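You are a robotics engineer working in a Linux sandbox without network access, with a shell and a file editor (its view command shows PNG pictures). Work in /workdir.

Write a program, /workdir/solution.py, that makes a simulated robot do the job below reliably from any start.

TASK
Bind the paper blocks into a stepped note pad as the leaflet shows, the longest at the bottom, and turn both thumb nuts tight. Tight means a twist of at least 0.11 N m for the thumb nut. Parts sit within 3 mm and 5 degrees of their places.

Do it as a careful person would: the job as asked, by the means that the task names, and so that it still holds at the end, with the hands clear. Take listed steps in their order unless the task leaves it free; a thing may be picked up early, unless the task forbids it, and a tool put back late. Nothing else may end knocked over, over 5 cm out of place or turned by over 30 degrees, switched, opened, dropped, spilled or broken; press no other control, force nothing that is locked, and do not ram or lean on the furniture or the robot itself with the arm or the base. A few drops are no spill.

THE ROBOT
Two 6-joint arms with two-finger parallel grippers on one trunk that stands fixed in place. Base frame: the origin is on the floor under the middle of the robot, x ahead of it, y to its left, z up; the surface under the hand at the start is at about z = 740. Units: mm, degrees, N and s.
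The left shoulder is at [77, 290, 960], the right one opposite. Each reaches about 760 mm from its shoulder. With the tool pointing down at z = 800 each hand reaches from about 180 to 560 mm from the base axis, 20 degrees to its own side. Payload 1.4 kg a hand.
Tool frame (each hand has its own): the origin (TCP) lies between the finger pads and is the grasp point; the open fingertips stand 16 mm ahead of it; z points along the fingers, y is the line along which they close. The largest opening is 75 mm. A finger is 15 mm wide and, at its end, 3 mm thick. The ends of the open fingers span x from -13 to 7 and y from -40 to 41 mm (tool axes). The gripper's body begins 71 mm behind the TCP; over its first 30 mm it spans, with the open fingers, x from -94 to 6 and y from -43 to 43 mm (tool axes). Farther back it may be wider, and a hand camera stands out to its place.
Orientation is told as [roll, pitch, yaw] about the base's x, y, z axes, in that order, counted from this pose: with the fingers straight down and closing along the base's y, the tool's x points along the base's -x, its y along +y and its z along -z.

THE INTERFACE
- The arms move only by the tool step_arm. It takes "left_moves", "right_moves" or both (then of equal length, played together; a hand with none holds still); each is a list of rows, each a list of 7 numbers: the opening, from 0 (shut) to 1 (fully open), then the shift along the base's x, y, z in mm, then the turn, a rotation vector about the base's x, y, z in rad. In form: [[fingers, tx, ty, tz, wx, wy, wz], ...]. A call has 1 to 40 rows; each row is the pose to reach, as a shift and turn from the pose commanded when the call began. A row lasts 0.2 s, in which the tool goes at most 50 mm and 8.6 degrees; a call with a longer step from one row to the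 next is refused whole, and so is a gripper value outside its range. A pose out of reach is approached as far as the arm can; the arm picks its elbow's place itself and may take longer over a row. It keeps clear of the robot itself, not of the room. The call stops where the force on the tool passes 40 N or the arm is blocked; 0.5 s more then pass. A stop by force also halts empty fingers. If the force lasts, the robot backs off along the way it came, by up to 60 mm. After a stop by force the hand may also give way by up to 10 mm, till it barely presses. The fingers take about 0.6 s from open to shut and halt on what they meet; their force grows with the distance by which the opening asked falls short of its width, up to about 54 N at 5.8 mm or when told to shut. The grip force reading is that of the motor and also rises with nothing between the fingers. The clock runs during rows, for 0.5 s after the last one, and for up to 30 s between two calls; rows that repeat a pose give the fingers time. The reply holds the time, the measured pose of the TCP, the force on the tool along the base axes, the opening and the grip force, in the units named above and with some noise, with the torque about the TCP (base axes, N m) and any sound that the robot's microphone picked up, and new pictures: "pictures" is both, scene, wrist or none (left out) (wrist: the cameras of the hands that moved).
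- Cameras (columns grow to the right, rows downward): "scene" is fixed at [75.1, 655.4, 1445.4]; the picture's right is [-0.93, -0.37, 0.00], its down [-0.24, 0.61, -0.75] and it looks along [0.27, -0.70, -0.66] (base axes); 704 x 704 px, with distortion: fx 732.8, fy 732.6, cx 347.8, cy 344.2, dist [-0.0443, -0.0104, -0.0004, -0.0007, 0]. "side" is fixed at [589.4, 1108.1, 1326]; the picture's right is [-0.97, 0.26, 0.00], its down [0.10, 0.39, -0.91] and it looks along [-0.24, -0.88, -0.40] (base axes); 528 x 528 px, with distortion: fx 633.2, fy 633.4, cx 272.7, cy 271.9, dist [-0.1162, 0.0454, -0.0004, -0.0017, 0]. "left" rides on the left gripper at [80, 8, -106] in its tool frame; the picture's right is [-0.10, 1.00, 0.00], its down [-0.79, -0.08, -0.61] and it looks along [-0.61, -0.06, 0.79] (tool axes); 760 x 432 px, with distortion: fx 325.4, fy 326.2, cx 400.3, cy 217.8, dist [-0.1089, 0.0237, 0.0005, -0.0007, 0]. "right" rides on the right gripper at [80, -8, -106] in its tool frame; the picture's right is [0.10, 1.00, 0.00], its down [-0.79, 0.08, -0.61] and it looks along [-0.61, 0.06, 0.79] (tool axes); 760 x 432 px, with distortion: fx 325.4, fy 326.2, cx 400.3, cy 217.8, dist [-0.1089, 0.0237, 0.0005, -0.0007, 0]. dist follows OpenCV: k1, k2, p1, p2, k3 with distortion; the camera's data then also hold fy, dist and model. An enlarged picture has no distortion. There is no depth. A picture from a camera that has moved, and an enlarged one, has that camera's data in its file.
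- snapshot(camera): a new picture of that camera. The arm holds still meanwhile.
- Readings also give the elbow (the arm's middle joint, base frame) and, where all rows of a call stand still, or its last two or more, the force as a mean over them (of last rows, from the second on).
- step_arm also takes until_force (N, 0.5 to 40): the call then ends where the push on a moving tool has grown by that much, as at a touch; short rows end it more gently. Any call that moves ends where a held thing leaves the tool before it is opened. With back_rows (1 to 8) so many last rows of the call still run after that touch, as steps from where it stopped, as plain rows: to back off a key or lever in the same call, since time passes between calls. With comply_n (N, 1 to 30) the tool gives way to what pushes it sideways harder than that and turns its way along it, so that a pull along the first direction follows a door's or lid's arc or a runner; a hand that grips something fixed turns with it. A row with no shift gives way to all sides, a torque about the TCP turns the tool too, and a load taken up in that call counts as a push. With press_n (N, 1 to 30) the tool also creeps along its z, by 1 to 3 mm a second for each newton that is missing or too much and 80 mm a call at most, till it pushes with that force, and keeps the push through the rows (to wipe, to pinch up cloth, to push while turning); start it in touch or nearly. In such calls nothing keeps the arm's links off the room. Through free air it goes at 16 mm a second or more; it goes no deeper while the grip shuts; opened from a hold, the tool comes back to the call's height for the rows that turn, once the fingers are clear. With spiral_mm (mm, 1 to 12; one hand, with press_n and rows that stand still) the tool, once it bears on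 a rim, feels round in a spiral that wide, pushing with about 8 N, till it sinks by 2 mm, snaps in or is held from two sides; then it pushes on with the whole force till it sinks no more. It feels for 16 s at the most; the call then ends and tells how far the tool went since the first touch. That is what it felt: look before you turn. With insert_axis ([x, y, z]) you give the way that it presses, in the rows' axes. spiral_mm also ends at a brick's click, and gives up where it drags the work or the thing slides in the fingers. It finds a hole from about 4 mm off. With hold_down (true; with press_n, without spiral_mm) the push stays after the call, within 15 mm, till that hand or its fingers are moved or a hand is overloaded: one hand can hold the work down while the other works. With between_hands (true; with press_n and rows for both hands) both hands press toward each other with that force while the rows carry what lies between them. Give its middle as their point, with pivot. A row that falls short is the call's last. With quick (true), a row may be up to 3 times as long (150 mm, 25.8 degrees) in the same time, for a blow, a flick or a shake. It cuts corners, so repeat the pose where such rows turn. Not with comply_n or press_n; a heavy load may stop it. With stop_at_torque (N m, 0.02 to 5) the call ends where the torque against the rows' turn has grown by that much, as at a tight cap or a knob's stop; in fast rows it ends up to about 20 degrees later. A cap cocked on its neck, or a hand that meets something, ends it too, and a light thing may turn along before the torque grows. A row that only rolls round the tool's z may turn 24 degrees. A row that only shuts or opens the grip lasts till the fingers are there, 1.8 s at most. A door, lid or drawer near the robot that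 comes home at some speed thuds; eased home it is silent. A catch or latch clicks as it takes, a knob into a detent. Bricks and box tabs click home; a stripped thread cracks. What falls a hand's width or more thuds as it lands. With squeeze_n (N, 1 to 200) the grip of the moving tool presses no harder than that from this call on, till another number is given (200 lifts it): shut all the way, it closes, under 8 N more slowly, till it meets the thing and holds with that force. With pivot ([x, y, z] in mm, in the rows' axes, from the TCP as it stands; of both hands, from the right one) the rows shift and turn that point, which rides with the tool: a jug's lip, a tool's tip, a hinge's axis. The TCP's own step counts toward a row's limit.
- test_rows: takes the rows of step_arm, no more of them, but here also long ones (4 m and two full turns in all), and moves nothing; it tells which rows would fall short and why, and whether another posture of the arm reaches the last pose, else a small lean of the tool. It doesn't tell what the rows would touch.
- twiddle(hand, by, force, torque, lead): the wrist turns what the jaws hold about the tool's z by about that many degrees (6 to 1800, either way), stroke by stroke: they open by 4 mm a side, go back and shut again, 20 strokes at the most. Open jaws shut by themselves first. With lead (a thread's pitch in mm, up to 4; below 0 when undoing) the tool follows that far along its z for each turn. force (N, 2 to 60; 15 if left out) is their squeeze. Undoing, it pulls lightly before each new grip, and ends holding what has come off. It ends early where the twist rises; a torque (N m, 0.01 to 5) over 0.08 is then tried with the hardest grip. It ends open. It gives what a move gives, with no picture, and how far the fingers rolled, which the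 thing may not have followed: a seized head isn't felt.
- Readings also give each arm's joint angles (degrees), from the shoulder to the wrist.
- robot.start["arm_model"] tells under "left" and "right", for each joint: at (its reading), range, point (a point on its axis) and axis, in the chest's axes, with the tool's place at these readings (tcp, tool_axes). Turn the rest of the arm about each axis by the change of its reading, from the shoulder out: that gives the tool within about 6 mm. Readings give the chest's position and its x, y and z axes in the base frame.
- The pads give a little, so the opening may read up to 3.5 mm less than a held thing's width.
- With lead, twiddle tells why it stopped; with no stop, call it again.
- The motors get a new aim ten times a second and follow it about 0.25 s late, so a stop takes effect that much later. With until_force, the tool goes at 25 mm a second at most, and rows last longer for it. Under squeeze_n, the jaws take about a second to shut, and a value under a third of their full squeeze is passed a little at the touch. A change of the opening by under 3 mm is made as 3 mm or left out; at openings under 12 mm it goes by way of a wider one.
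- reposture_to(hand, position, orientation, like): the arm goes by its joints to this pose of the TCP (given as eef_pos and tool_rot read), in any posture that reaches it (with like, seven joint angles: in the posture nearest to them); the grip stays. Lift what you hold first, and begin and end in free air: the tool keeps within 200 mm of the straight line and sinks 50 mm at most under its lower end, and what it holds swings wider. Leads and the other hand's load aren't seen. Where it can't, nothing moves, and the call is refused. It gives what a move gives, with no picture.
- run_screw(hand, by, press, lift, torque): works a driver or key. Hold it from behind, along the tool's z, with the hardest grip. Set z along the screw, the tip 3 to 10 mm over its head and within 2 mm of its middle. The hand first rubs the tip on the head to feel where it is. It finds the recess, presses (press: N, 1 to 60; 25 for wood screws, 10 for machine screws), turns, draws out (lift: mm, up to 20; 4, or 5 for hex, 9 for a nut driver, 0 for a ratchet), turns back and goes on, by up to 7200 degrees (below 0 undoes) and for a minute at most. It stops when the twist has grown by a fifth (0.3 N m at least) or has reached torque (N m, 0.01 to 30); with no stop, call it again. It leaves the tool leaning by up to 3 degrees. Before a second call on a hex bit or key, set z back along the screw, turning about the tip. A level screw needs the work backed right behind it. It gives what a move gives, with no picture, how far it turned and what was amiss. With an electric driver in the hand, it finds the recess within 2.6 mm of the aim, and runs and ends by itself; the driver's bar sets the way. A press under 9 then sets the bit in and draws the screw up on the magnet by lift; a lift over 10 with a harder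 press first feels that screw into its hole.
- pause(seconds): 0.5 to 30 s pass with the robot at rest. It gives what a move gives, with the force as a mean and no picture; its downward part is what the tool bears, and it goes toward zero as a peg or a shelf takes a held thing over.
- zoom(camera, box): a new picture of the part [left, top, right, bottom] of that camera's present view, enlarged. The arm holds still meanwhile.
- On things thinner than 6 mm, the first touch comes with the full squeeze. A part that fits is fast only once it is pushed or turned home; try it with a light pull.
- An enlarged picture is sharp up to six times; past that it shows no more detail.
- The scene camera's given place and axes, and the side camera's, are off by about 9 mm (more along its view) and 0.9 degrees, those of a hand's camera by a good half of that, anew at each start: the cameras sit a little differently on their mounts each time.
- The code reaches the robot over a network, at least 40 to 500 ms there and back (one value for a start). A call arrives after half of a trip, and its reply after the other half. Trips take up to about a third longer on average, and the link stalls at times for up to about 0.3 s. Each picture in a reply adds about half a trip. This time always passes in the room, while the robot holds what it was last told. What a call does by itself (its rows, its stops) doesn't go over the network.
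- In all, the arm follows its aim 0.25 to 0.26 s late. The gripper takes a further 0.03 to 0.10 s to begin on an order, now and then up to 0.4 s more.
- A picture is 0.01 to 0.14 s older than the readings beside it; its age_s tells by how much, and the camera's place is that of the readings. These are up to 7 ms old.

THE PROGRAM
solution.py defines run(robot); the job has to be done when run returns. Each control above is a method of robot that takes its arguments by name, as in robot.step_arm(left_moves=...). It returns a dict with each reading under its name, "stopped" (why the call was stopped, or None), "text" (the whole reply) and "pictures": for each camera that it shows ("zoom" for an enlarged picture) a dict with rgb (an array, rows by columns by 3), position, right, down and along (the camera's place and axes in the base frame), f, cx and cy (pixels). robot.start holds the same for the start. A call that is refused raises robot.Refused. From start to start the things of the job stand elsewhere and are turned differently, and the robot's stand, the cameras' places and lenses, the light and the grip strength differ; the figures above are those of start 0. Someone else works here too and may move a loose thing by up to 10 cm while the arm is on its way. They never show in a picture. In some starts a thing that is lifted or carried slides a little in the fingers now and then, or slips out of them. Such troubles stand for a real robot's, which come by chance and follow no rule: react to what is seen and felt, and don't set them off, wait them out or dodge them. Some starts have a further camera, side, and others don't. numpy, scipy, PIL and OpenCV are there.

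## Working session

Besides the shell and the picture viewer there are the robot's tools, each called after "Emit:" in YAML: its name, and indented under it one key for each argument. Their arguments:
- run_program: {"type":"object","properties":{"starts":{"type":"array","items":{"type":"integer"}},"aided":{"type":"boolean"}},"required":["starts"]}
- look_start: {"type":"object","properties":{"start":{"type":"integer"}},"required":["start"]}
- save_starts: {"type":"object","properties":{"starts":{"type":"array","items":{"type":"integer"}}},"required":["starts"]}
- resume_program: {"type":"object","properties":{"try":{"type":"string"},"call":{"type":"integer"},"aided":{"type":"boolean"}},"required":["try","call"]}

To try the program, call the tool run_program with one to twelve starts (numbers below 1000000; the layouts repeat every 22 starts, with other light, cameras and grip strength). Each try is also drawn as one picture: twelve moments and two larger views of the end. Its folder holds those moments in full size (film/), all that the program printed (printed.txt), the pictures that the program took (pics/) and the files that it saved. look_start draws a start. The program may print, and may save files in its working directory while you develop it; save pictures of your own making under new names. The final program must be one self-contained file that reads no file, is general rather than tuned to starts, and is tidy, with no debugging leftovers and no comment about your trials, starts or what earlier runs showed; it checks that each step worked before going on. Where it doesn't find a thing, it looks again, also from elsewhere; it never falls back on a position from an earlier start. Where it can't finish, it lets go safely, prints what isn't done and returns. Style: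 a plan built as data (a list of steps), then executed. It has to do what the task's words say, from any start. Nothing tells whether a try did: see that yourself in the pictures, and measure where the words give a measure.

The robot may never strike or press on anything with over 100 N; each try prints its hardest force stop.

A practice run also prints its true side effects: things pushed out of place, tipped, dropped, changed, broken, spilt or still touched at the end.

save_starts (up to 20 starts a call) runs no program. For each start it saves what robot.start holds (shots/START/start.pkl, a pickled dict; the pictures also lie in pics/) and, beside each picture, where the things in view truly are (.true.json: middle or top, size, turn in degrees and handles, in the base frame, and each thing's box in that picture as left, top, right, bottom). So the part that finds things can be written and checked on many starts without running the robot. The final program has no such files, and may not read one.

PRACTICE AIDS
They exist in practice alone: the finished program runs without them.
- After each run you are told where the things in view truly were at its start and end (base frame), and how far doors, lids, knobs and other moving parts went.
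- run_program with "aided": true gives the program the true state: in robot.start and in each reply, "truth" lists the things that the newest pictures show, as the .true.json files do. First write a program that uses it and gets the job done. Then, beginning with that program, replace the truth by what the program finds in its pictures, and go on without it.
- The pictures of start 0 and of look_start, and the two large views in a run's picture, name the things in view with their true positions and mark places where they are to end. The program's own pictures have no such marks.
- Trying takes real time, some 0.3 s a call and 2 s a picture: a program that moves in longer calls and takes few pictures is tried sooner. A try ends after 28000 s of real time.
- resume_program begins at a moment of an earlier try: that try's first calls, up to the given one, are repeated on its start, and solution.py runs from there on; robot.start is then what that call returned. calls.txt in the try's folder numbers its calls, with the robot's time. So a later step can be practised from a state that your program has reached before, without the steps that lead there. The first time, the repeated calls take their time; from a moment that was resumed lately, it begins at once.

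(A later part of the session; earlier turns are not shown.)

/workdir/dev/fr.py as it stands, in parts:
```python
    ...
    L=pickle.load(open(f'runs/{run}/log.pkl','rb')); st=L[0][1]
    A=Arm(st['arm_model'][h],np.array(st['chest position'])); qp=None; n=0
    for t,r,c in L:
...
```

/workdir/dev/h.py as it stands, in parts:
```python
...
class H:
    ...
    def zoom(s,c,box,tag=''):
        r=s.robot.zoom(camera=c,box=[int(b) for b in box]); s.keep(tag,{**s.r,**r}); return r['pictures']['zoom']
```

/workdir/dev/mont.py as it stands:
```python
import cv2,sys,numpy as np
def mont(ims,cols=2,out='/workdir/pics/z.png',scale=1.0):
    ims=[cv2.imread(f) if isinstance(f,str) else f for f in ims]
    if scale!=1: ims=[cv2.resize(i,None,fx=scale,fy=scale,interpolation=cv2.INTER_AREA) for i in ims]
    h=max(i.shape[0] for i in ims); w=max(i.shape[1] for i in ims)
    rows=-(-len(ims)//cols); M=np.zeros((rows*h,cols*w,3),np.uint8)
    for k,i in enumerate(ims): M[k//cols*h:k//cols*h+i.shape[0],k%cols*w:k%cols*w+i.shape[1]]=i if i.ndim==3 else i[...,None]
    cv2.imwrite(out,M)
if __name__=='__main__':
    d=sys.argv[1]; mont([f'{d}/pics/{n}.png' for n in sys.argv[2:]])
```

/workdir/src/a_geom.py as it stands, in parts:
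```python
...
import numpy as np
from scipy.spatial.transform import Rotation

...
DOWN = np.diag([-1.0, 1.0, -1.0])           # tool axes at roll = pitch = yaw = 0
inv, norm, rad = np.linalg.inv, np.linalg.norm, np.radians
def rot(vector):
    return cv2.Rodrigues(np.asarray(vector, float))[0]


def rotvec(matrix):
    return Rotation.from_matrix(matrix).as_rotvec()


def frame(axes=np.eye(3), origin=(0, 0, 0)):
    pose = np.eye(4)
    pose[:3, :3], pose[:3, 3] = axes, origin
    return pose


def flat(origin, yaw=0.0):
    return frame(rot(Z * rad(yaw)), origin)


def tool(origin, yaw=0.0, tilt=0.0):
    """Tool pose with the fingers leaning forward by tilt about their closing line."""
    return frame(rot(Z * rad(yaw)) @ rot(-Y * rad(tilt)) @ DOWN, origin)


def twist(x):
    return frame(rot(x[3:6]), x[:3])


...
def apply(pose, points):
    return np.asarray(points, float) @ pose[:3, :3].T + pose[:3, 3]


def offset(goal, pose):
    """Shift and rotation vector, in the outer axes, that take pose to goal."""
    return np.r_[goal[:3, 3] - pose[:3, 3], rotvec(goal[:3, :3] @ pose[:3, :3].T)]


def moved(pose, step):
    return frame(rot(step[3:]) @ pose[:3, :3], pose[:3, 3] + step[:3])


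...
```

```bash
cd /workdir/src
cat > b_arm.py <<'EOF'


# ---------------------------------------------------------------- arms

class Trouble(Exception):
    """A step did not work."""


class Arm:
    """One arm, moved in the job frame.

    The readings are off by joint offsets, sag and backlash; a Kalman filter learns these from the
    pictures. Friction makes each joint trail its aim, so the aim is set ahead by what was last seen.
    """
    JOINTS = [0, 1, 3, 4, 5, 6]
    FRICTION = np.array([0.2, 0.5, 0.6, 0.5, 0.35, 0.4])
    OFFSET, SAG, BASE, FLANGE, BACKLASH, DRIFT = (slice(6 * k, 6 * k + 6) for k in range(6))
    SPREAD = np.r_[[2.0] * 6, [1.0] * 6, [12.0] * 3, [0.015] * 3, [2.0] * 3, [0.008] * 3, [0.08] * 6, [0.06] * 6]

    def __init__(self, robot, name, job):
        start, model = robot.start, robot.start["arm_model"][name]
        chest = frame(np.array(start["chest axes"]).T, start["chest position"])
        self.robot, self.name, self.to_job = robot, name, inv(job)
        self.rest = np.array(model["at"])[self.JOINTS]
        self.low, self.high = np.array(model["range"])[self.JOINTS].T
        self.points = apply(chest, np.array(model["point"])[self.JOINTS])
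        self.axes = np.array(model["axis"])[self.JOINTS] @ chest[:3, :3].T
        self.axes /= norm(self.axes, axis=1)[:, None]
        self.tip = chest @ frame(rot(rotvec(np.array(model["tool_axes"]).T)), model["tcp"])
        self.errors, self.doubt = np.zeros(len(self.SPREAD)), np.diag(self.SPREAD ** 2)
        self.errors[self.BACKLASH][0] = 0.1
        self.side = np.zeros(6)                     # the way each joint last went, -1 to 1
        self.trail = np.array([-self.FRICTION, self.FRICTION])
        self.motors = np.array(start[name + "_joint angles"])[self.JOINTS]
        self.read(start)
        self.aim, self.grip = self.motors.copy(), 1.0
        self.mount = inv(self.read_pose) @ camera_pose(start["pictures"][name])
        self.read_mount = self.mount.copy()

    def chain(self, angles, pose=np.eye(4)):
        axes, points = np.empty((6, 3)), np.empty((6, 3))
        for k in range(6):
            axes[k], points[k] = pose[:3, :3] @ self.axes[k], apply(pose, self.points[k])
            turn = rot(self.axes[k] * rad(angles[k] - self.rest[k]))
            pose = pose @ frame(turn, self.points[k] - turn @ self.points[k])
        pose = pose @ self.tip
        return pose, rad(np.c_[np.cross(axes, pose[:3, 3] - points), axes].T)

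    def loads(self, angles):
        """Roughly how hard the hand's weight turns each joint."""
        pose, jacobian = self.chain(angles)
        return -np.degrees(jacobian[2] + np.cross(jacobian[3:].T, pose[:3, :3] @ (-44, 0, -110))[:, 2]) / 200

    def model(self, angles):
        """True tool pose in the job frame at these link angles, and its Jacobian."""
        e = self.errors
        true = angles + e[self.OFFSET] + e[self.SAG] * self.loads(angles) + e[self.DRIFT]
        pose, jacobian = self.chain(true, self.to_job @ twist(e[self.BASE]))
        return pose @ twist(e[self.FLANGE]), jacobian

    def solve(self, goal, angles=None, model=None, margin=1.5):
        """Joint angles for a pose, and by how much they miss it."""
        angles = (self.angles if angles is None else angles).copy()
        weight = np.array([1, 1, 1, 200, 200, 200])
        for _ in range(25):
            pose, jacobian = (model or self.model)(angles)
            miss, jacobian = offset(goal, pose) * weight, jacobian * weight[:, None]
            if norm(miss) < 0.02:
                break
            step = np.linalg.solve(jacobian.T @ jacobian + 1e-3 * min(norm(miss), 50) * np.eye(6), jacobian.T @ miss)
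            new = np.clip(angles + step / max(1, abs(step).max() / 20), self.low + margin, self.high - margin)
            if abs(new - angles).max() < 0.002:
                break
            angles = new
        return angles, norm(miss)

    @property
    def angles(self):
        return self.motors - self.errors[self.BACKLASH] * self.side

    @property
    def pose(self):
        return self.model(self.angles)[0]

    def read(self, reply):
        self.reply = reply
        turn = Rotation.from_euler("xyz", reply[self.name + "_tool_rot"], degrees=True).as_matrix()
        self.read_pose = frame(turn @ DOWN, reply[self.name + "_eef_pos"])
        self.opening = reply[self.name + "_opening"]
        guess = np.array(reply[self.name + "_joint angles"])[self.JOINTS]
        motors = self.solve(self.read_pose, guess, self.chain, margin=-5)[0]
        keep = np.ones(len(self.SPREAD))
        keep[self.DRIFT] = np.exp(-0.02 - norm(motors - self.motors) / 25)
        self.errors *= keep
        self.doubt = self.doubt * np.outer(keep, keep) + np.diag((1 - keep ** 2) * self.SPREAD ** 2)
        self.motors = motors

    def sensitivity(self):
        """How the tool's pose depends on the errors."""
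        pose, jacobian = self.model(self.angles)
        base, turn = self.to_job, pose[:3, :3]
        swing = np.c_[np.cross(base[:3, :3].T, pose[:3, 3] - base[:3, 3]), base[:3, :3].T].T
        return np.c_[jacobian, jacobian * self.loads(self.angles), np.r_[base[:3, :3], np.zeros((3, 3))], swing,
                     np.kron(np.eye(2), turn), -jacobian * self.side, jacobian]

    def learn(self, pose, spread):
        """Take in a measured tool pose with its covariance."""
        first = self.errors.copy()
        for _ in range(3):
            slope = self.sensitivity()
            gain = self.doubt @ slope.T @ inv(slope @ self.doubt @ slope.T + spread)
            self.errors = first + gain @ (offset(pose, self.pose) + slope @ (self.errors - first))
        self.doubt -= gain @ slope @ self.doubt
        self.doubt = (self.doubt + self.doubt.T) / 2

    def play(self, path, grips=None, pictures="none", **options):
        """Run through joint angles, one a row, in one call."""
        grips = [self.grip] * len(path) if grips is None else grips
        begin, before = self.chain(self.aim)[0], self.motors
        last, aim, side, rows = self.angles, self.aim, self.side.copy(), []
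        for angles, grip in zip(path, grips):
            going = abs(angles - last) > 0.01
            side = np.where(going, np.sign(angles - last), side)
            ahead = np.where(side > 0, self.trail[1], self.trail[0]) + self.errors[self.BACKLASH] * side
            aim, last = np.where(going, angles + ahead, aim), np.where(going, angles, last)
            rows.append([float(grip), *map(float, offset(self.chain(aim)[0], begin))])
        reply = self.robot.step_arm(**{self.name + "_moves": rows}, pictures=pictures, **options)
        self.read(reply)
        self.aim, self.grip, self.side = aim, grips[-1], side
        if reply["stopped"]:
            self.aim = self.motors.copy()
        return reply

    def line(self, goals, step=40.0, turn=7.0, soft=True):
        """Joint angles along straight lines through the goals, slowing toward the end."""
        path, pose, angles = [], self.pose, self.angles
        for index, goal in enumerate(goals):
            change = offset(goal, pose)
            count = int(np.ceil(max(norm(change[:3]) / step, np.degrees(norm(change[3:])) / turn, 1e-3)))
            parts = list(np.arange(1, count + 1) / count)
            if soft and index == len(goals) - 1:
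                size = max(norm(change[:3]), 300 * norm(change[3:]), 1e-3)
                parts[-1:] = [1 - left / size for left in (8, 2.5, 0.7) if left < 0.6 * size / count] + [1]
            for part in parts:
                angles, miss = self.solve(moved(pose, change * part), angles)
                if miss > (1.0 if part == 1 else 12.0):
                    raise Trouble(f"the {self.name} hand cannot reach there")
                path.append(angles)
            pose = goal
        return path

    def go(self, *goals, grip=None, step=40.0, turn=7.0, **options):
        path = self.line(goals, step, turn)
        for first in range(0, len(path), 40):
            rows = path[first:first + 40]
            reply = self.play(rows, None if grip is None else [grip] * len(rows), **options)
            if reply["stopped"]:
                break
        return reply
EOF
cat > c_view.py <<'EOF'


# ---------------------------------------------------------------- pictures

def camera_pose(shot):
    return frame(rot(rotvec(np.array([shot["right"], shot["down"], shot["along"]]).T)), shot["position"])


class View:
    """A picture with its lens and its camera's pose in the job frame."""

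    def __init__(self, shot, pose):
        self.rgb, self.pose = shot["rgb"], pose
        self.focal = np.array([shot["f"], shot.get("fy", shot["f"])], float)
        self.centre = np.array([shot["cx"], shot["cy"]], float)
        self.dist = np.array(shot.get("dist", np.zeros(5)), float)
        self.image = cv2.GaussianBlur(self.rgb.astype(np.float32), (0, 0), 0.7)
        self.free = np.ones(self.rgb.shape[:2], np.uint8)       # zero where the hand is in the way
        self.free[:3] = self.free[-3:] = self.free[:, :3] = self.free[:, -3:] = 0

    def project(self, points, pose=None):
        pose = self.pose if pose is None else pose
        local = (np.asarray(points, float) - pose[:3, 3]) @ pose[:3, :3]
        depth = np.maximum(local[..., 2], 1e-3)
        x, y = local[..., 0] / depth, local[..., 1] / depth
        k1, k2, p1, p2, k3 = self.dist
        r2 = np.minimum(x * x + y * y, 3.0)
        gain = 1 + r2 * (k1 + r2 * (k2 + r2 * k3))
        bent = np.stack([x * gain + 2 * p1 * x * y + p2 * (r2 + 2 * x * x),
                         y * gain + p1 * (r2 + 2 * y * y) + 2 * p2 * x * y], -1)
        return np.clip(bent * self.focal + self.centre, -2e4, 2e4)

    def sample(self, pixels, image=None, method=cv2.INTER_LINEAR):
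        shape = pixels.shape[:-1]
        grid = pixels.reshape(shape[0], -1, 2).astype(np.float32)
        values = cv2.remap(self.image if image is None else image, grid, None, method)
        return values.reshape(shape + values.shape[2:])

    def shows(self, pixels):
        return self.sample(pixels, self.free, cv2.INTER_NEAREST) > 0

    def cover(self, points, grow=5):
        """Leave out what lies behind the hull of these points."""
        ahead = (points - self.pose[:3, 3]) @ self.pose[:3, 2] > 5
        if ahead.sum() > 2:
            hull = cv2.convexHull(self.project(points[ahead]).astype(np.int32))
            cv2.fillConvexPoly(self.free, hull, 0)
            cv2.polylines(self.free, [hull], True, 0, 2 * grow)


# An edge is a row of: point, direction, kind.
STEP, RIDGE, DARK_LEFT = 0, 1, 2


def segment(a, b, spacing, kind=STEP, trim=1.0):
    a, b = np.array(a, float), np.array(b, float)
    length = norm(b - a)
    count = max(1, round(length / spacing))
    places = trim + (length - 2 * trim) * (np.arange(count) + 0.5) / count
    return np.c_[a + np.outer(places, b - a) / length, np.tile((b - a) / length, (count, 1)), np.full(count, kind)]


def ring(centre, radius, count):
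    angle = (np.arange(count) + 0.5) * 2 * np.pi / count
    out = np.c_[np.cos(angle), np.sin(angle), np.zeros(count)]
    return np.c_[centre + radius * out, np.cross(Z, out), np.full(count, STEP)]


def corners(box):
    return np.array([(x, y, z) for z in box[4:6] for x, y in
                     ((box[0], box[2]), (box[1], box[2]), (box[1], box[3]), (box[0], box[3]))], float)


def box_edges(box, spacing):
    c = corners(box)
    return np.vstack([segment(c[level + k], c[level + (k + 1) % 4], spacing) for level in (0, 4) for k in range(4)])


def flanks(centre, radius, low, high, eye, spacing):
    """The two outlines of an upright cylinder as seen from the eye."""
    toward = np.r_[eye[:2] - centre[:2], 0]
    lean = min(radius / norm(toward), 0.9)
    toward /= norm(toward)
    places = [np.r_[centre[:2], 0] + radius * (lean * toward + way * np.sqrt(1 - lean ** 2) * np.cross(Z, toward))
              for way in (1, -1)]
    return np.vstack([segment(place + Z * low, place + Z * high, spacing, trim=0.3) for place in places])


def hidden(points, eye, boxes):
    boxes = np.array(boxes, float).reshape(-1, 6)
    sight = eye - points
    sight = np.where(abs(sight) < 1e-6, 1e-6, sight)[:, None]
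    a, b = (boxes[:, 0::2] + 0.15 - points[:, None]) / sight, (boxes[:, 1::2] - 0.15 - points[:, None]) / sight
    enter, leave = np.minimum(a, b).max(2), np.maximum(a, b).min(2)
    return ((enter < leave) & (leave > 0) & (enter < 1)).any(1)


def edge_peaks(view, edges, camera, reach):
    """Across each edge: where the picture changes most, and how clearly."""
    at = view.project(edges[:, :3], camera)
    along = view.project(edges[:, :3] + 0.1 * edges[:, 3:6], camera) - at
    along /= norm(along, axis=1)[:, None] + 1e-9
    across, steps = np.c_[-along[:, 1], along[:, 0]], np.arange(-reach - 2, reach + 2.01, 0.5)
    line = at[:, None] + steps[None, :, None] * across[:, None]
    colour = sum(view.sample(line + k * along[:, None], method=cv2.INTER_CUBIC) for k in (-1.5, 0, 1.5)) / 3
    grey = colour.mean(2)
    level = cv2.blur(grey, (17, 1))[:, 4:-4] + 20
    change = colour[:, 5:-3] - colour[:, 3:-5]
    before, here, after = grey[:, :-8], grey[:, 4:-4], grey[:, 8:]
    ridge = 0.9 * (2 * here - before - after) * (here > np.maximum(before, after))
    kind = edges[:, 6:7]
    response = np.where(kind == STEP, norm(change, axis=2), np.where(kind == RIDGE, ridge, -1.7 * change.mean(2)))
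    a, b, c = response[:, :-2], response[:, 1:-1], response[:, 2:]
    peak = (b > a) & (b >= c)
    places = steps[5:-5] + 0.25 * (a - c) / np.where(peak, a - 2 * b + c, -1) * peak
    contrast = b / level[:, 1:-1]
    return at, across, places, peak * (contrast > 0.03) * contrast ** 2 / (contrast ** 2 + 0.08 ** 2)


def fit_edges(sights, pose, prior, widths, expected=None):
    """Fit a body's pose to its edges in some views.

    sights: pairs of a view and the edges (in the body's frame) to look for in it; prior: covariance
    of the pose about the expected one, in the body's frame; widths: search widths in pixels, wide
    to narrow. Returns the pose, the information gained, and the share of edges that were found.
    """
    expected, trust = pose if expected is None else expected, inv(prior)
    probes = np.array([0.1, 0.1, 0.1, 0.001, 0.001, 0.001])
    for width in widths:
        found = []
        for view, edges in sights:
            camera = inv(pose) @ view.pose
            edges = edges[view.shows(view.project(edges[:, :3], camera))]
            if len(edges):
                at, across, places, weights = edge_peaks(view, edges, camera, int(2.5 * width) + 2)
                slope = [((view.project(edges[:, :3], inv(twist(probe)) @ camera) - at) * across).sum(1)
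                         for probe in np.diag(probes)]
                found.append((np.array(slope).T / probes, places, weights))
        if not found:
            return expected, np.zeros((6, 6)), 0.0
        slope, places, weights = map(np.vstack, zip(*found))
        away, change = offset(inv(expected) @ pose, np.eye(4)), np.zeros(6)
        for _ in range(6):
            pull = weights * np.exp(-0.5 * ((places - (slope @ change)[:, None]) / width) ** 2)
            mass = pull.sum(1)
            target, sure = (pull * places).sum(1) / (mass + 1e-9), mass / (mass + 0.15)
            scaled = slope.T * sure / (2 * width) ** 2
            change = np.linalg.solve(scaled @ slope + trust, scaled @ target - trust @ away)
        pose = pose @ twist(change)
    return pose, scaled @ slope, float(np.mean(sure * (abs(target - slope @ change) < width)))


def carried(pose):
    """Matrix that turns a small twist in this pose's own frame into one about the outer origin."""
    turn = pose[:3, :3]
    return np.block([[turn, np.cross(pose[:3, 3], turn.T).T], [np.zeros((3, 3)), turn]])


def spread_of(shift, turn):
    """Covariance of a pose from standard deviations in mm and degrees."""
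    return np.diag(np.r_[np.broadcast_to(shift, 3), rad(np.broadcast_to(turn, 3))] ** 2)


# ---------------------------------------------------------------- the gripper as its own camera sees it

FINGER = np.array([(-47.9, 0.2, -45), (-27.0, 0.2, -15), (-20.0, 0.2, 0), (-5.7, 0.2, 16), (5.2, 0.2, 16),
                   (5.2, 3.0, 16), (4.8, 6.6, -2.9), (4.6, 8.2, -10.8), (3.9, 23.1, -45)])
FINGER_ROOT = np.array([(5, 0, -72), (5, 26, -55), (5, 12, -72), (-60, 0, -60)])
PALM = (-94, 6, -45, 45, -72, -57)


def finger(points, opening, way):
    return (points + Y * opening / 2) * (1, way, 1)


def finger_edges(opening):
    outlines = [finger(FINGER, opening, way)[::way] for way in (1, -1)]
    return np.vstack([segment(a, b, 1.2, DARK_LEFT, 0.6) for line in outlines for a, b in zip(line, line[1:])])


def cover_hand(view, pose, opening):
    for way in (1, -1):
        for points in (FINGER[1:-1], np.r_[FINGER[[0, 1, -2, -1]], FINGER_ROOT, [(5, 0, -12)]]):
            view.cover(apply(pose, finger(points, opening, way)), 4)
    view.cover(apply(pose, corners(PALM)))
EOF
cat > d_jig.py <<'EOF'


# ---------------------------------------------------------------- the jig
# Job frame: origin on the table under the middle of the back board, x toward the posts, z up.

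MAT, MAT_TOP, TABLE_FRONT = (-183, 106, -330, 330), 0.85, -203
RACK, RACK_TOP, RAIL_TOP, RAILS = (-143, 80, 68, 304), 4, 14, (72, 19, -74, -89, -128)
BOARD = (-72, 72, -30, 30, 0, 8)
POST_X, POST_Y, POST_TOP, POST_RADIUS = 59, 20, 46, 2.4


def jig_boxes():
    boxes = [BOARD]
    for way in (1, -1):
        span = sorted((way * RACK[2], way * RACK[3]))
        boxes += [(*RACK[:2], *span, 0, RACK_TOP)] + [(x - 3, x + 3, *span, RACK_TOP, RAIL_TOP) for x in RAILS]
        boxes += [(-40, 40, *sorted((way * 30.4, way * 41.5)), 0, 7.6), (*sorted((way * 72.4, way * 83.5)), -20, 20, 0, 7.6)]
    return boxes


def jig_lines():
    outline = corners((*MAT, MAT_TOP, MAT_TOP))[:4]
    lines = [box_edges(box, 4 if abs(box[2]) < 60 else 8) for box in JIG_BOXES]
    lines += [segment(outline[k - 1], outline[k], 8) for k in range(4)]
    lines += [segment((TABLE_FRONT, -400, 0), (TABLE_FRONT, 400, 0), 10)]
    lines += [segment((x, -315, MAT_TOP), (x, 315, MAT_TOP), 6, RIDGE) for x in np.arange(-158.4, 93, 50)]
    lines += [segment((-167, y, MAT_TOP), (93, y, MAT_TOP), 6, RIDGE) for y in np.arange(-285.2, 315, 50)]
    return np.vstack(lines)


JIG_BOXES = jig_boxes()
JIG_LINES = jig_lines()


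def jig_edges(eye, things=()):
    """The jig's edges that the eye sees past the jig itself and past things, given as (pose, box)."""
    posts = [flanks(np.array([POST_X, y]), POST_RADIUS, 10, 39, eye, 3) for y in (POST_Y, -POST_Y)]
    edges = np.vstack([JIG_LINES] + posts)
    edges = edges[~hidden(edges[:, :3], eye, JIG_BOXES)]
    for pose, box in things:
        grown = np.array(box) + (-1.5, 1.5, -1.5, 1.5, -1, 1)
        edges = edges[~hidden(apply(inv(pose), edges[:, :3]), apply(inv(pose), eye), grown)]
    return edges


def jig_pattern():
    """Points on the jig, each with whether it is wood (or paper) rather than dark mat."""
    x, y = (g.ravel() for g in np.meshgrid(np.arange(-198, 100, 7.0), np.arange(-343, 346, 7.0)))
    raised = np.any([(x > b[0]) & (x < b[1]) & (y > b[2]) & (y < b[3]) for b in JIG_BOXES], 0)
    wood = raised | (x < MAT[0]) | (abs(y) > MAT[3])
    keep = (x < 60) | (abs(y) < RACK[2])
    return np.c_[x, y, 6.0 * raised][keep], wood[keep] * 1.0


PATTERN, PATTERN_WOOD = jig_pattern()


def pattern_matcher(view, blur):
    """A function that tells how well the jig's pattern of wood and mat fits a camera pose."""
    colour = cv2.GaussianBlur(view.image, (0, 0), 1) + 8
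    vivid = np.ptp(colour, axis=2) / colour.max(2)
    warm = np.maximum((colour[..., 0] - colour[..., 2]) / (colour[..., 0] + colour[..., 2]), vivid - 0.45)
    free = view.free.astype(np.float32)
    warm = cv2.GaussianBlur(warm.clip(-0.2, 0.25) * free, (0, 0), blur) / (cv2.GaussianBlur(free, (0, 0), blur) + 1e-3)
    layers = np.dstack([warm, free])

    def match(pose):
        value, seen = view.sample(view.project(PATTERN, pose)[None], layers)[0].T
        weight = seen / np.maximum(((PATTERN - pose[:3, 3]) ** 2).sum(1), 1)
        weight /= weight.sum() + 1e-12
        a, b = value - weight @ value, PATTERN_WOOD - weight @ PATTERN_WOOD
        return weight @ (a * b) / np.sqrt((weight @ a ** 2) * (weight @ b ** 2) + 1e-12) * min(1, 5 * seen.mean())
    return match


def align_roughly(view):
    """Turn and shift a hand camera's pose till the jig's pattern fits."""
    turns = rad(np.arange(-8, 8.1, 2))
    best = max((view.pose @ twist(np.r_[0, 0, 0, a, b, c]) for a in turns for b in turns for c in turns[1:-1]),
               key=pattern_matcher(view, 5))
    scale = np.array([4, 4, 4, 0.012, 0.012, 0.012])
    for blur in (4, 2):
        match = pattern_matcher(view, blur)
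        fit = minimize(lambda x: 2e-4 * x @ x - match(best @ twist(x * scale)), np.zeros(6), method="Powell",
                       options=dict(xtol=0.05, ftol=1e-3))
        best = best @ twist(fit.x * scale)
    return best, -fit.fun
EOF
sed -i 's/^from scipy.spatial.transform import Rotation$/from scipy.optimize import minimize\nfrom scipy.spatial.transform import Rotation/' a_geom.py
cat > e_hand.py <<'EOF'


# ---------------------------------------------------------------- an arm with its camera

class Hand(Arm):
    """An arm that finds itself in the job frame with its own camera."""

    def view_of(self, shot):
        pose = self.pose
        view = View(shot, pose @ self.mount @ inv(self.read_mount) @ inv(self.read_pose) @ camera_pose(shot))
        cover_hand(view, pose, self.opening)
        return view

    def snapshot(self):
        return self.robot.snapshot(camera=self.name)["pictures"][self.name]

    def enlarge(self, view, points, margin=12):
        """An enlarged picture of where these points lie in the view."""
        pixels = view.project(points)
        size = np.array(view.rgb.shape[1::-1], float)
        middle = (pixels.min(0) + pixels.max(0)) / 2
        half = size / 2 * np.clip(((np.ptp(pixels, axis=0) + 2 * margin) / size).max(), 1 / 6, 1)
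        middle = np.clip(middle, half, size - half)
        box = [int(round(v)) for v in (*(middle - half), *(middle + half))]
        return self.robot.zoom(camera=self.name, box=box)["pictures"]["zoom"]

    def find_fingers(self, shot):
        """Find how the camera sits on the hand, from the outline of the fingers."""
        view, edges = View(shot, self.mount), finger_edges(self.opening)
        grey = cv2.GaussianBlur(np.log(view.image.mean(2) + 10), (0, 0), 1.5)
        along = view.project(edges[:, :3] + 0.1 * edges[:, 3:6]) - view.project(edges[:, :3])
        across = 2 * np.c_[-along[:, 1], along[:, 0]] / norm(along, axis=1)[:, None]

        def contrast(pose):
            at = view.project(edges[:, :3], pose)
            return np.clip(view.sample((at - across)[None], grey) - view.sample((at + across)[None], grey), -0.3, 0.5).mean()

        steps = np.arange(-10, 10.1, 1)
        view.pose = max((self.mount @ frame(origin=(a, b, 1.5 * c)) for a in steps for b in steps for c in steps[1::3]),
                        key=contrast)
        prior = carried(view.pose) @ spread_of((5, 5, 8), 0.5) @ carried(view.pose).T
        pose, _, _ = fit_edges([(view, edges)], np.eye(4), prior, (2, 1.5, 1, 0.7))
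        close = self.enlarge(view, apply(pose, edges[edges[:, 2] > -20, :3]))
        close = View(close, view.pose @ inv(camera_pose(shot)) @ camera_pose(close))
        pose, _, share = fit_edges([(view, edges), (close, edges)], pose, prior, (2, 1.5, 1, 0.7), np.eye(4))
        if share > 0.6:
            self.mount = inv(pose) @ view.pose
        return share

    def locate(self, shots, things=(), rough=False):
        """Learn where the hand truly is from the jig in its pictures. Returns the views and the share of edges found."""
        views = [self.view_of(shot) for shot in shots]
        pose, slope = self.pose, self.sensitivity()
        to_job = carried(frame(origin=pose[:3, 3]))
        prior = to_job @ (slope @ self.doubt @ slope.T) @ to_job.T * 4
        guess = views[0].pose @ inv(align_roughly(views[0])[0]) if rough else np.eye(4)
        edges = jig_edges(apply(inv(guess), views[0].pose[:3, 3]), things)
        widths = (4, 3, 2, 1.5, 1, 0.7, 0.7)
        seen, information, share = fit_edges([(views[0], edges)], guess, prior, widths, np.eye(4))
        if len(views) > 1:
            seen, information, _ = fit_edges([(view, edges) for view in views], seen, prior, widths[3:], np.eye(4))
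        if share > 0.25:
            self.learn(inv(seen) @ pose, inv(to_job.T @ information @ to_job + inv(spread_of(50, 20))) + spread_of(0.05, 0.02))
            for view in views:
                view.pose = inv(seen) @ view.pose
        return views, share
EOF
cat > /workdir/dev/build.py <<'EOF'
import glob,sys
src=''.join(open(f).read() for f in sorted(glob.glob('/workdir/src/[a-z]_*.py')))
open('/workdir/dev/sol.py','w').write(src)
if len(sys.argv)>1: open('/workdir/solution.py','w').write(src)
EOF
cat > /workdir/dev/dv.py <<'EOF'
import sys,os,time,pickle,json,glob
sys.path.insert(0,'/workdir/dev')
from sol import *
from mont import mont
np.set_printoptions(precision=2,suppress=True,linewidth=170)
def show(e): return np.r_[e[:3],np.degrees(e[3:])]
def truth(st):
    th={}
    for f in glob.glob(f'/workdir/shots/{st%22}/pics/*.true.json'):
        for t in json.load(open(f))['things']: th[(t['name'],tuple(t['centre']))]=t
    return list(th.values())
def truejob(st):
    b=[t for t in truth(st) if t['name']=='back board'][0]
    return flat((*b['centre'][:2],740),b['yaw']+90)
def draw(view,edges,pose=np.eye(4),sc=1,im=None,col=(0,255,0),mask=False):
    if im is None:
        im=(255*(view.rgb[...,::-1]/255.)**.75).astype(np.uint8)
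        if mask: im[view.free==0,2]=90
        im=cv2.resize(im,None,fx=sc,fy=sc,interpolation=cv2.INTER_CUBIC)
    p=view.project(apply(pose,edges[:,:3])); ok=view.shows(p)
    for q in p[ok]:
        x,y=np.round((q+.5)*sc-.5).astype(int); im[y:y+1+(sc>1),x:x+1+(sc>1)]=col
    return im
EOF
cat > /workdir/solution.py <<'EOF'
import sys; sys.path.insert(0,'/workdir/dev')
from dv import *
def run(robot):
    job=truejob(1); ims=[]
    L,R=Hand(robot,'left',job),Hand(robot,'right',job)
    for h,s in ((R,-1),(L,1)):
        h.go(tool((-100,s*120,170),0,10)); sh=h.snapshot()
        print('fingers',h.find_fingers(sh),show(offset(h.mount,h.read_mount)))
        p0=h.pose; v,share=h.locate([sh],rough=True); print(share,show(offset(h.pose,p0)))
        ims.append(draw(v[0],jig_edges(v[0].pose[:3,3]),mask=True))
        for G in (tool((-60,s*60,110),-s*20,25),tool((0,s*10,70),0,28)):
            h.go(G); p0=h.pose; v,share=h.locate([h.snapshot()]); print(share,show(offset(h.pose,p0)))
        ims.append(draw(v[0],jig_edges(v[0].pose[:3,3]),mask=True))
        if h is R: h.go(tool((-100,s*120,170),0,10),tool((-200,-270,200)))
    mont(ims,out='m.png')
    rng=np.random.default_rng(0); h=L
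    for k in range(10):
        G=tool(np.r_[15,0,60]+rng.uniform(-1,1,3)*(8 if k%2 else 2),rng.uniform(-1,1),28)
        for it in range(3):
            q0=h.angles; goal=h.solve(G)[0]; h.go(G)
            print(k,it,'want',goal-q0,'left',goal-h.angles,show(offset(G,h.pose))[:3])
        p0=h.pose; v,share=h.locate([h.snapshot()]); print('   cam',round(share,2),show(offset(h.pose,p0)))
    print(h.errors.reshape(6,6))
EOF
cd /workdir; python3 dev/build.py; python3 -c "
import sys; sys.path.insert(0,'dev')
from dv import *
class Rb: start=pickle.load(open('shots/1/start.pkl','rb'))
h=Hand(Rb,'left',truejob(1)); print(h.pose,h.motors); t=time.time(); p=h.line([tool((-100,120,170),0,10)]); print(len(p),time.time()-t)
t=time.time(); v,s=h.locate([Rb.start['pictures']['left']],rough=True); print(s,h.pose,time.time()-t)
"
```

```text
[[  -1.      0.     -0.   -159.1 ]
 [  -0.      1.      0.01  200.5 ]
 [   0.      0.01   -1.    214.4 ]
 [   0.      0.      0.      1.  ]] [15.91 13.11 95.71 71.37 90.35 15.91]
6 0.00767207145690918
0.5776462966554384 [[  -1.     -0.01    0.07 -162.39]
 [  -0.01    1.      0.02  200.68]
 [  -0.07    0.02   -1.    214.22]
 [   0.      0.      0.      1.  ]] 0.5172498226165771
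```

Emit:
run_program:
  starts: [1]

```text
start 1: the program ran to its end; ended at 60 s after 55 calls; force stops 0; side effects: none; picture: runs/010_start1/film.png
truly, at the start (base frame, mm): purple paper block middle [522.0, 113.0, 755.0], turned -89.0 degrees; blue paper block middle [526.0, -175.0, 755.0], turned -91.0 degrees; teal paper block middle [530.0, -95.0, 755.0], turned -89.0 degrees; green paper block middle [534.0, 196.0, 755.0], turned -91.0 degrees; yellow paper block middle [538.0, -259.0, 755.0], turned -89.0 degrees; orange paper block middle [385.0, 115.0, 755.0], turned -91.0 degrees; red paper block middle [389.0, -176.0, 755.0], turned -89.0 degrees; pink paper block middle [551.0, 287.0, 755.0], turned -91.0 degrees; front cover middle [397.0, 196.0, 755.0], turned -89.0 degrees; binding bar middle [361.0, -16.0, 742.0], turned -143.0 degrees; thumb nut middle [315.0, 48.0, 747.0], turned -88.0 degrees; thumb nut middle [301.0, -56.0, 747.0], turned -61.0 degrees; green tape roll middle [455.0, 400.0, 747.0], turned -90.0 degrees; back board middle [493.0, 10.0, 763.0], turned -90.0 degrees; blue tape roll middle [390.0, 475.0, 747.0], turned -90.0 degrees; red tape roll middle [552.0, 400.0, 747.0], turned -90.0 degrees
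truly, at the end (base frame, mm): purple paper block middle [522.0, 113.0, 755.0], turned -89.0 degrees; blue paper block middle [526.0, -175.0, 755.0], turned -91.0 degrees; teal paper block middle [530.0, -95.0, 755.0], turned -89.0 degrees; green paper block middle [534.0, 196.0, 755.0], turned -91.0 degrees; yellow paper block middle [538.0, -259.0, 755.0], turned -89.0 degrees; orange paper block middle [385.0, 115.0, 755.0], turned -91.0 degrees; red paper block middle [389.0, -176.0, 755.0], turned -89.0 degrees; pink paper block middle [551.0, 287.0, 755.0], turned -91.0 degrees; front cover middle [397.0, 196.0, 755.0], turned -89.0 degrees; binding bar middle [361.0, -16.0, 742.0], turned -143.0 degrees; thumb nut middle [315.0, 48.0, 747.0], turned -88.0 degrees; thumb nut middle [301.0, -56.0, 747.0], turned -61.0 degrees; back board middle [493.0, 10.0, 763.0], turned -90.0 degrees; leaflet middle [691.0, 10.0, 873.0], turned -90.0 degrees; red tape roll middle [552.0, 400.0, 747.0], turned -90.0 degrees; green tape roll middle [455.0, 400.0, 747.0], turned -90.0 degrees
 -2.23  5.46 -3.31 -0.11  0.34] left [-0.03 -0.24 -0.18 -0.03  0.12 -0.2 ] [ 1.73 -0.4   3.22]
4 1 want [-0.02 -0.24 -0.17 -0.03  0.13 -0.2 ] left [-0.07 -0.02  1.39 -0.49 -0.38  0.03] [-4.57  2.56 -6.83]
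4 2 want [-0.07 -0.01  1.38 -0.48 -0.38  0.03] left [ 0.08  0.18 -0.06  0.11  0.06 -0.33] [-0.85  0.07 -1.42]
   cam 0.48 [ 0.2   0.05  0.04 -0.01 -0.03  0.  ]
5 0 want [ 1.27 -1.    1.31  0.37  0.68  1.23] left [-0.02 -0.52  0.34 -0.88  0.01 -0.34] [ 2.79 -1.5   3.87]
5 1 want [-0.02 -0.52  0.33 -0.88  0.01 -0.34] left [ 0.07 -0.27 -0.09  0.08 -0.22  0.35] [ 0.03 -1.88  2.72]
5 2 want [ 0.07 -0.27 -0.09  0.08 -0.22  0.35] left [-0.11 -0.43  1.73 -1.37  0.2  -0.3 ] [-1.01  2.99 -3.67]
   cam 0.49 [ 0.12  0.4  -0.08  0.04  0.01  0.04]
6 0 want [-1.06  0.61 -0.08 -0.71  0.07 -0.6 ] left [ 0.05 -0.45  1.77 -0.47 -0.14  0.28] [-5.45  2.53 -4.79]
6 1 want [ 0.05 -0.45  1.77 -0.47 -0.14  0.28] left [ 0.01 -0.25  0.31 -0.1   0.14 -0.23] [-0.26  0.79  0.79]
6 2 want [ 0.01 -0.25  0.31 -0.1   0.14 -0.23] left [ 0.06 -0.26 -0.13  0.29 -0.09  0.25] [-0.25 -0.98  2.7 ]
   cam 0.47 [-0.18 -0.48 -0.01 -0.03 -0.   -0.05]
7 0 want [-0.48 -0.46  0.08 -0.12 -0.72 -1.36] left [ 0.1  -0.02 -1.06  0.78  0.11  0.24] [ 1.73 -2.12  4.99]
7 1 want [ 0.1  -0.02 -1.06  0.78  0.11  0.23] left [ 0.12 -0.    1.12 -0.86 -0.09 -0.26] [-2.7   0.3  -5.07]
7 2 want [ 0.13 -0.    1.12 -0.86 -0.09 -0.27] left [ 0.05  0.02 -0.16  0.08  0.32  0.5 ] [ 0.61 -0.27  0.68]
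   cam 0.49 [-0.07 -0.27  0.11 -0.03 -0.01 -0.02]
8 0 want [ 0.44 -0.51  1.55 -1.02  0.43  0.74] left [ 0.19 -0.42  0.05  0.05  0.32  0.17] [ 0.12 -1.3   3.63]
8 1 want [ 0.19 -0.43  0.06  0.04  0.32  0.17] left [-0.05 -0.31 -0.08 -0.4  -0.3  -0.34] [ 2.22 -1.82  3.56]
8 2 want [-0.05 -0.31 -0.09 -0.4  -0.3  -0.34] left [ 0.04 -0.05  0.8   0.08  0.01  0.1 ] [-3.83  2.18 -3.88]
   cam 0.49 [ 0.02 -0.12  0.1  -0.   -0.02 -0.03]
9 0 want [-0.55 -1.13  1.29  0.58 -0.17 -0.35] left [ 0.06 -0.26 -0.22 -0.45 -0.01  0.03] [ 2.75 -2.66  3.94]
9 1 want [ 0.06 -0.26 -0.22 -0.45 -0.02  0.03] left [-0.08 -0.24  1.4  -0.17  0.25 -0.51] [-4.24  5.08 -4.98]
9 2 want [-0.08 -0.24  1.4  -0.17  0.25 -0.51] left [ 0.06  0.09 -0.32  0.39 -0.26  0.16] [-0.82 -1.15  0.35]
   cam 0.48 [-0.08 -0.11 -0.1   0.    0.   -0.01]
[[ 0.26  0.42  0.28 -3.    2.05  1.04]
 [ 0.    0.21 -0.11 -0.07 -0.08  0.  ]
 [ 2.05 -2.98  1.82 -0.   -0.02 -0.  ]
 [ 0.45 -1.   -0.58  0.   -0.   -0.  ]
 [ 0.11  0.01 -0.    0.01  0.04  0.  ]
 [ 0.04  0.01 -0.01 -0.01 -0.01 -0.01]]
```

```bash
cd /workdir; cat > /workdir/solution.py <<'EOF'
import sys; sys.path.insert(0,'/workdir/dev')
from dv import *
def raw(h,ds,**k):
    begin=h.chain(h.aim)[0]
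    rows=[[1.,*map(float,offset(h.chain(h.aim+d)[0],begin))] for d in ds]
    r=h.robot.step_arm(**{h.name+'_moves':rows},pictures='none',**k); h.read(r); h.aim=h.aim+ds[-1]; return r
def run(robot):
    job=truejob(1)
    L,R=Hand(robot,'left',job),Hand(robot,'right',job)
    R.go(tool((-200,-270,200))); h=L
    h.go(tool((10,0,90),0,28)); print('lag',h.aim-h.motors)
    log={}
    for j in (1,2,3):
        a0=h.aim.copy(); q0=h.motors.copy(); out=[]
        for s in [.2]*9+[-.2]*16+[.2]*12+[-.6,-.6,-.2,.6,.6,.2,-1.2,-.2,1.2,.2]:
            raw(h,[np.eye(6)[j]*s]); out.append(np.r_[h.aim[j]-a0[j],h.motors-q0])
        log[j]=out=np.array(out)
        print('j',j,' '.join(f'{o[0]:.1f}:{o[1+j]:.2f}' for o in out)); print('others',np.ptp(out[:,1:],axis=0))
    pickle.dump(log,open('log.pkl','wb'))
EOF
```

```text
(no output)
```

Emit:
run_program:
  starts: [1]

```text
start 1: the program ran to its end; ended at 134 s after 143 calls; force stops 0; side effects: none; picture: runs/011_start1/film.png
truly, at the start (base frame, mm): purple paper block middle [522.0, 113.0, 755.0], turned -89.0 degrees; blue paper block middle [526.0, -175.0, 755.0], turned -91.0 degrees; teal paper block middle [530.0, -95.0, 755.0], turned -89.0 degrees; green paper block middle [534.0, 196.0, 755.0], turned -91.0 degrees; yellow paper block middle [538.0, -259.0, 755.0], turned -89.0 degrees; orange paper block middle [385.0, 115.0, 755.0], turned -91.0 degrees; red paper block middle [389.0, -176.0, 755.0], turned -89.0 degrees; pink paper block middle [551.0, 287.0, 755.0], turned -91.0 degrees; front cover middle [397.0, 196.0, 755.0], turned -89.0 degrees; binding bar middle [361.0, -16.0, 742.0], turned -143.0 degrees; thumb nut middle [315.0, 48.0, 747.0], turned -88.0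 degrees; thumb nut middle [301.0, -56.0, 747.0], turned -61.0 degrees; green tape roll middle [455.0, 400.0, 747.0], turned -90.0 degrees; back board middle [493.0, 10.0, 763.0], turned -90.0 degrees; blue tape roll middle [390.0, 475.0, 747.0], turned -90.0 degrees; red tape roll middle [552.0, 400.0, 747.0], turned -90.0 degrees
truly, at the end (base frame, mm): purple paper block middle [522.0, 113.0, 755.0], turned -89.0 degrees; blue paper block middle [526.0, -175.0, 755.0], turned -91.0 degrees; teal paper block middle [530.0, -95.0, 755.0], turned -89.0 degrees; green paper block middle [534.0, 196.0, 755.0], turned -91.0 degrees; yellow paper block middle [538.0, -259.0, 755.0], turned -89.0 degrees; orange paper block middle [385.0, 115.0, 755.0], turned -91.0 degrees; red paper block middle [389.0, -176.0, 755.0], turned -89.0 degrees; pink paper block middle [551.0, 287.0, 755.0], turned -91.0 degrees; front cover middle [397.0, 196.0, 755.0], turned -89.0 degrees; binding bar middle [361.0, -16.0, 742.0], turned -143.0 degrees; thumb nut middle [315.0, 48.0, 747.0], turned -88.0 degrees; thumb nut middle [301.0, -56.0, 747.0], turned -61.0 degrees; back board middle [493.0, 10.0, 763.0], turned -90.0 degrees; leaflet middle [691.0, 10.0, 873.0], turned -90.0 degrees; green tape roll middle [455.0, 400.0, 747.0], turned -90.0 degrees; red tape roll middle [552.0, 400.0, 747.0], turned -90.0 degrees
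lag [ 0.2   0.32 -0.05 -0.06  0.46  0.28]
j 1 0.2:-0.03 0.4:0.07 0.6:0.07 0.8:0.76 1.0:0.80 1.2:0.87 1.4:1.10 1.6:1.19 1.8:1.48 1.6:1.43 1.4:1.56 1.2:1.59 1.0:1.52 0.8:1.48 0.6:1.44 0.4:1.35 0.2:1.05 0.0:1.02 -0.2:0.72 -0.4:0.72 -0.6:0.22 -0.8:0.28 -1.0:0.27 -1.2:-0.10 -1.4:-0.20 -1.2:-0.37 -1.0:-0.46 -0.8:-0.41 -0.6:-0.58 -0.4:-0.33 -0.2:-0.31 0.0:0.05 0.2:0.23 0.4:0.17 0.6:0.55 0.8:0.59 1.0:0.59 0.4:0.82 -0.2:0.87 -0.4:0.85 0.2:0.88 0.8:1.00 1.0:1.07 -0.2:0.79 -0.4:0.87 0.8:0.88 1.0:0.86
others [0.29 2.16 1.7  1.29 0.54 0.35]
j 2 0.2:-0.20 0.4:-0.23 0.6:0.31 0.8:0.46 1.0:0.64 1.2:0.73 1.4:1.14 1.6:0.89 1.8:1.04 1.6:1.08 1.4:1.14 1.2:0.92 1.0:0.46 0.8:0.27 0.6:-0.12 0.4:-0.40 0.2:-0.10 0.0:-0.59 -0.2:-1.19 -0.4:-1.11 -0.6:-1.27 -0.8:-1.54 -1.0:-1.32 -1.2:-1.44 -1.4:-1.35 -1.2:-1.40 -1.0:-1.74 -0.8:-1.21 -0.6:-1.05 -0.4:-1.15 -0.2:-0.55 0.0:-0.14 0.2:-0.19 0.4:0.31 0.6:0.50 0.8:1.13 1.0:0.66 0.4:0.15 -0.2:-0.28 -0.4:-1.04 0.2:-0.82 0.8:0.22 1.0:0.71 -0.2:-1.12 -0.4:-0.99 0.8:0.27 1.0:0.71
others [0.36 0.63 2.88 1.24 0.21 0.22]
j 3 0.2:0.03 0.4:0.01 0.6:0.16 0.8:0.46 1.0:0.68 1.2:0.46 1.4:1.04 1.6:1.03 1.8:1.65 1.6:1.24 1.4:1.32 1.2:1.45 1.0:1.57 0.8:0.63 0.6:0.80 0.4:0.83 0.2:0.19 0.0:0.27 -0.2:-0.39 -0.4:-0.24 -0.6:-0.26 -0.8:-0.69 -1.0:-0.59 -1.2:-0.69 -1.4:-0.85 -1.2:-0.89 -1.0:-1.37 -0.8:-1.07 -0.6:-1.02 -0.4:-1.13 -0.2:-0.07 0.0:-0.12 0.2:0.21 0.4:0.16 0.6:0.67 0.8:0.71 1.0:1.10 0.4:0.67 -0.2:-0.13 -0.4:-0.07 0.2:-0.26 0.8:0.78 1.0:0.73 -0.2:0.21 -0.4:-0.53 0.8:-0.03 1.0:1.05
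others [0.3  0.47 1.74 3.02 0.2  0.34]
```

```bash
cd /workdir; python3 -c "
import pickle,numpy as np
np.set_printoptions(precision=2,suppress=True,linewidth=170)
L=pickle.load(open('runs/011_start1/log.pkl','rb'))
print(L[1][:26])
"; sed -n 8,14p runs/011_start1/calls.txt | cut -c1-400; ls runs/011_start1
```

```text
[[ 0.2  -0.03 -0.03  0.06 -0.16 -0.    0.02]
 [ 0.4   0.05  0.07  0.16 -0.19  0.24  0.05]
 [ 0.6   0.03  0.07  0.71 -0.64  0.22 -0.02]
 [ 0.8   0.07  0.76  0.17 -0.2   0.37  0.01]
 [ 1.    0.03  0.8   0.16 -0.13  0.34  0.08]
 [ 1.2   0.03  0.87  0.08 -0.05  0.42  0.1 ]
 [ 1.4   0.01  1.1   0.53 -0.27  0.37  0.03]
 [ 1.6   0.08  1.19  0.48 -0.29  0.4   0.1 ]
 [ 1.8   0.    1.48  0.43 -0.29  0.39  0.01]
 [ 1.6   0.12  1.43  0.19 -0.12  0.41  0.08]
 [ 1.4  -0.01  1.56 -0.   -0.06  0.4   0.05]
 [ 1.2  -0.04  1.59 -0.13  0.17  0.41  0.06]
 [ 1.    0.    1.52  0.03 -0.2   0.37  0.02]
 [ 0.8   0.09  1.48  0.13 -0.17  0.49  0.13]
 [ 0.6   0.06  1.44 -0.32  0.16  0.44  0.05]
 [ 0.4   0.1   1.35 -0.71  0.51  0.43  0.06]
 [ 0.2   0.25  1.05 -0.31  0.08  0.48  0.27]
 [ 0.    0.12  1.02 -0.42  0.18  0.43  0.15]
 [-0.2   0.18  0.72 -0.4   0.1   0.44  0.1 ]
 [-0.4   0.23  0.72 -0.36  0.07  0.46  0.14]
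 [-0.6   0.11  0.22 -0.33  0.05  0.28  0.16]
 [-0.8   0.07  0.28 -0.52  0.23  0.35  0.14]
 [-1.    0.09  0.27 -0.8   0.4   0.37  0.22]
 [-1.2   0.18 -0.1  -0.44  0.06  0.4   0.19]
 [-1.4   0.16 -0.2  -0.57  0.14  0.36  0.13]
 [-1.2   0.06 -0.37 -0.34  0.02  0.46  0.2 ]]
8 10.4 s step_arm
9 11.3 s step_arm
10 12.3 s step_arm
11 13.2 s step_arm
12 14.1 s step_arm
13 15.0 s step_arm
14 15.9 s step_arm
calls.txt
film
film.png
log.pkl
pics
printed.txt
solution.py
```

```bash
cd /workdir; cat > /workdir/solution.py <<'EOF'
import sys; sys.path.insert(0,'/workdir/dev')
from dv import *
def raw(h,ds,**k):
    begin=h.chain(h.aim)[0]
    rows=[[1.,*map(float,offset(h.chain(h.aim+d)[0],begin))] for d in ds]
    r=h.robot.step_arm(**{h.name+'_moves':rows},pictures='none',**k); h.read(r); h.aim=h.aim+ds[-1]; return r
def pr(t,h,r): print(t,r['left_eef_pos'],r['left_tool_rot'],np.array(r['left_joint angles'])[h.JOINTS],show(offset(h.chain(np.array(r['left_joint angles'])[h.JOINTS])[0],h.read_pose)))
def run(robot):
    job=truejob(1)
    L,R=Hand(robot,'left',job),Hand(robot,'right',job)
    R.go(tool((-200,-270,200))); h=L
    r=h.go(tool((10,0,90),0,28)); pr('go',h,r)
    for k in range(3): r=robot.pause(seconds=.5); h.read(r); pr('pause',h,r)
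    for k in range(4): r=raw(h,[np.zeros(6)]); pr('zero',h,r)
    for k in range(8): r=raw(h,[np.eye(6)[1]*.2]); pr('j2',h,r)
    print(r['text'])
EOF
```

```text
(no output)
```

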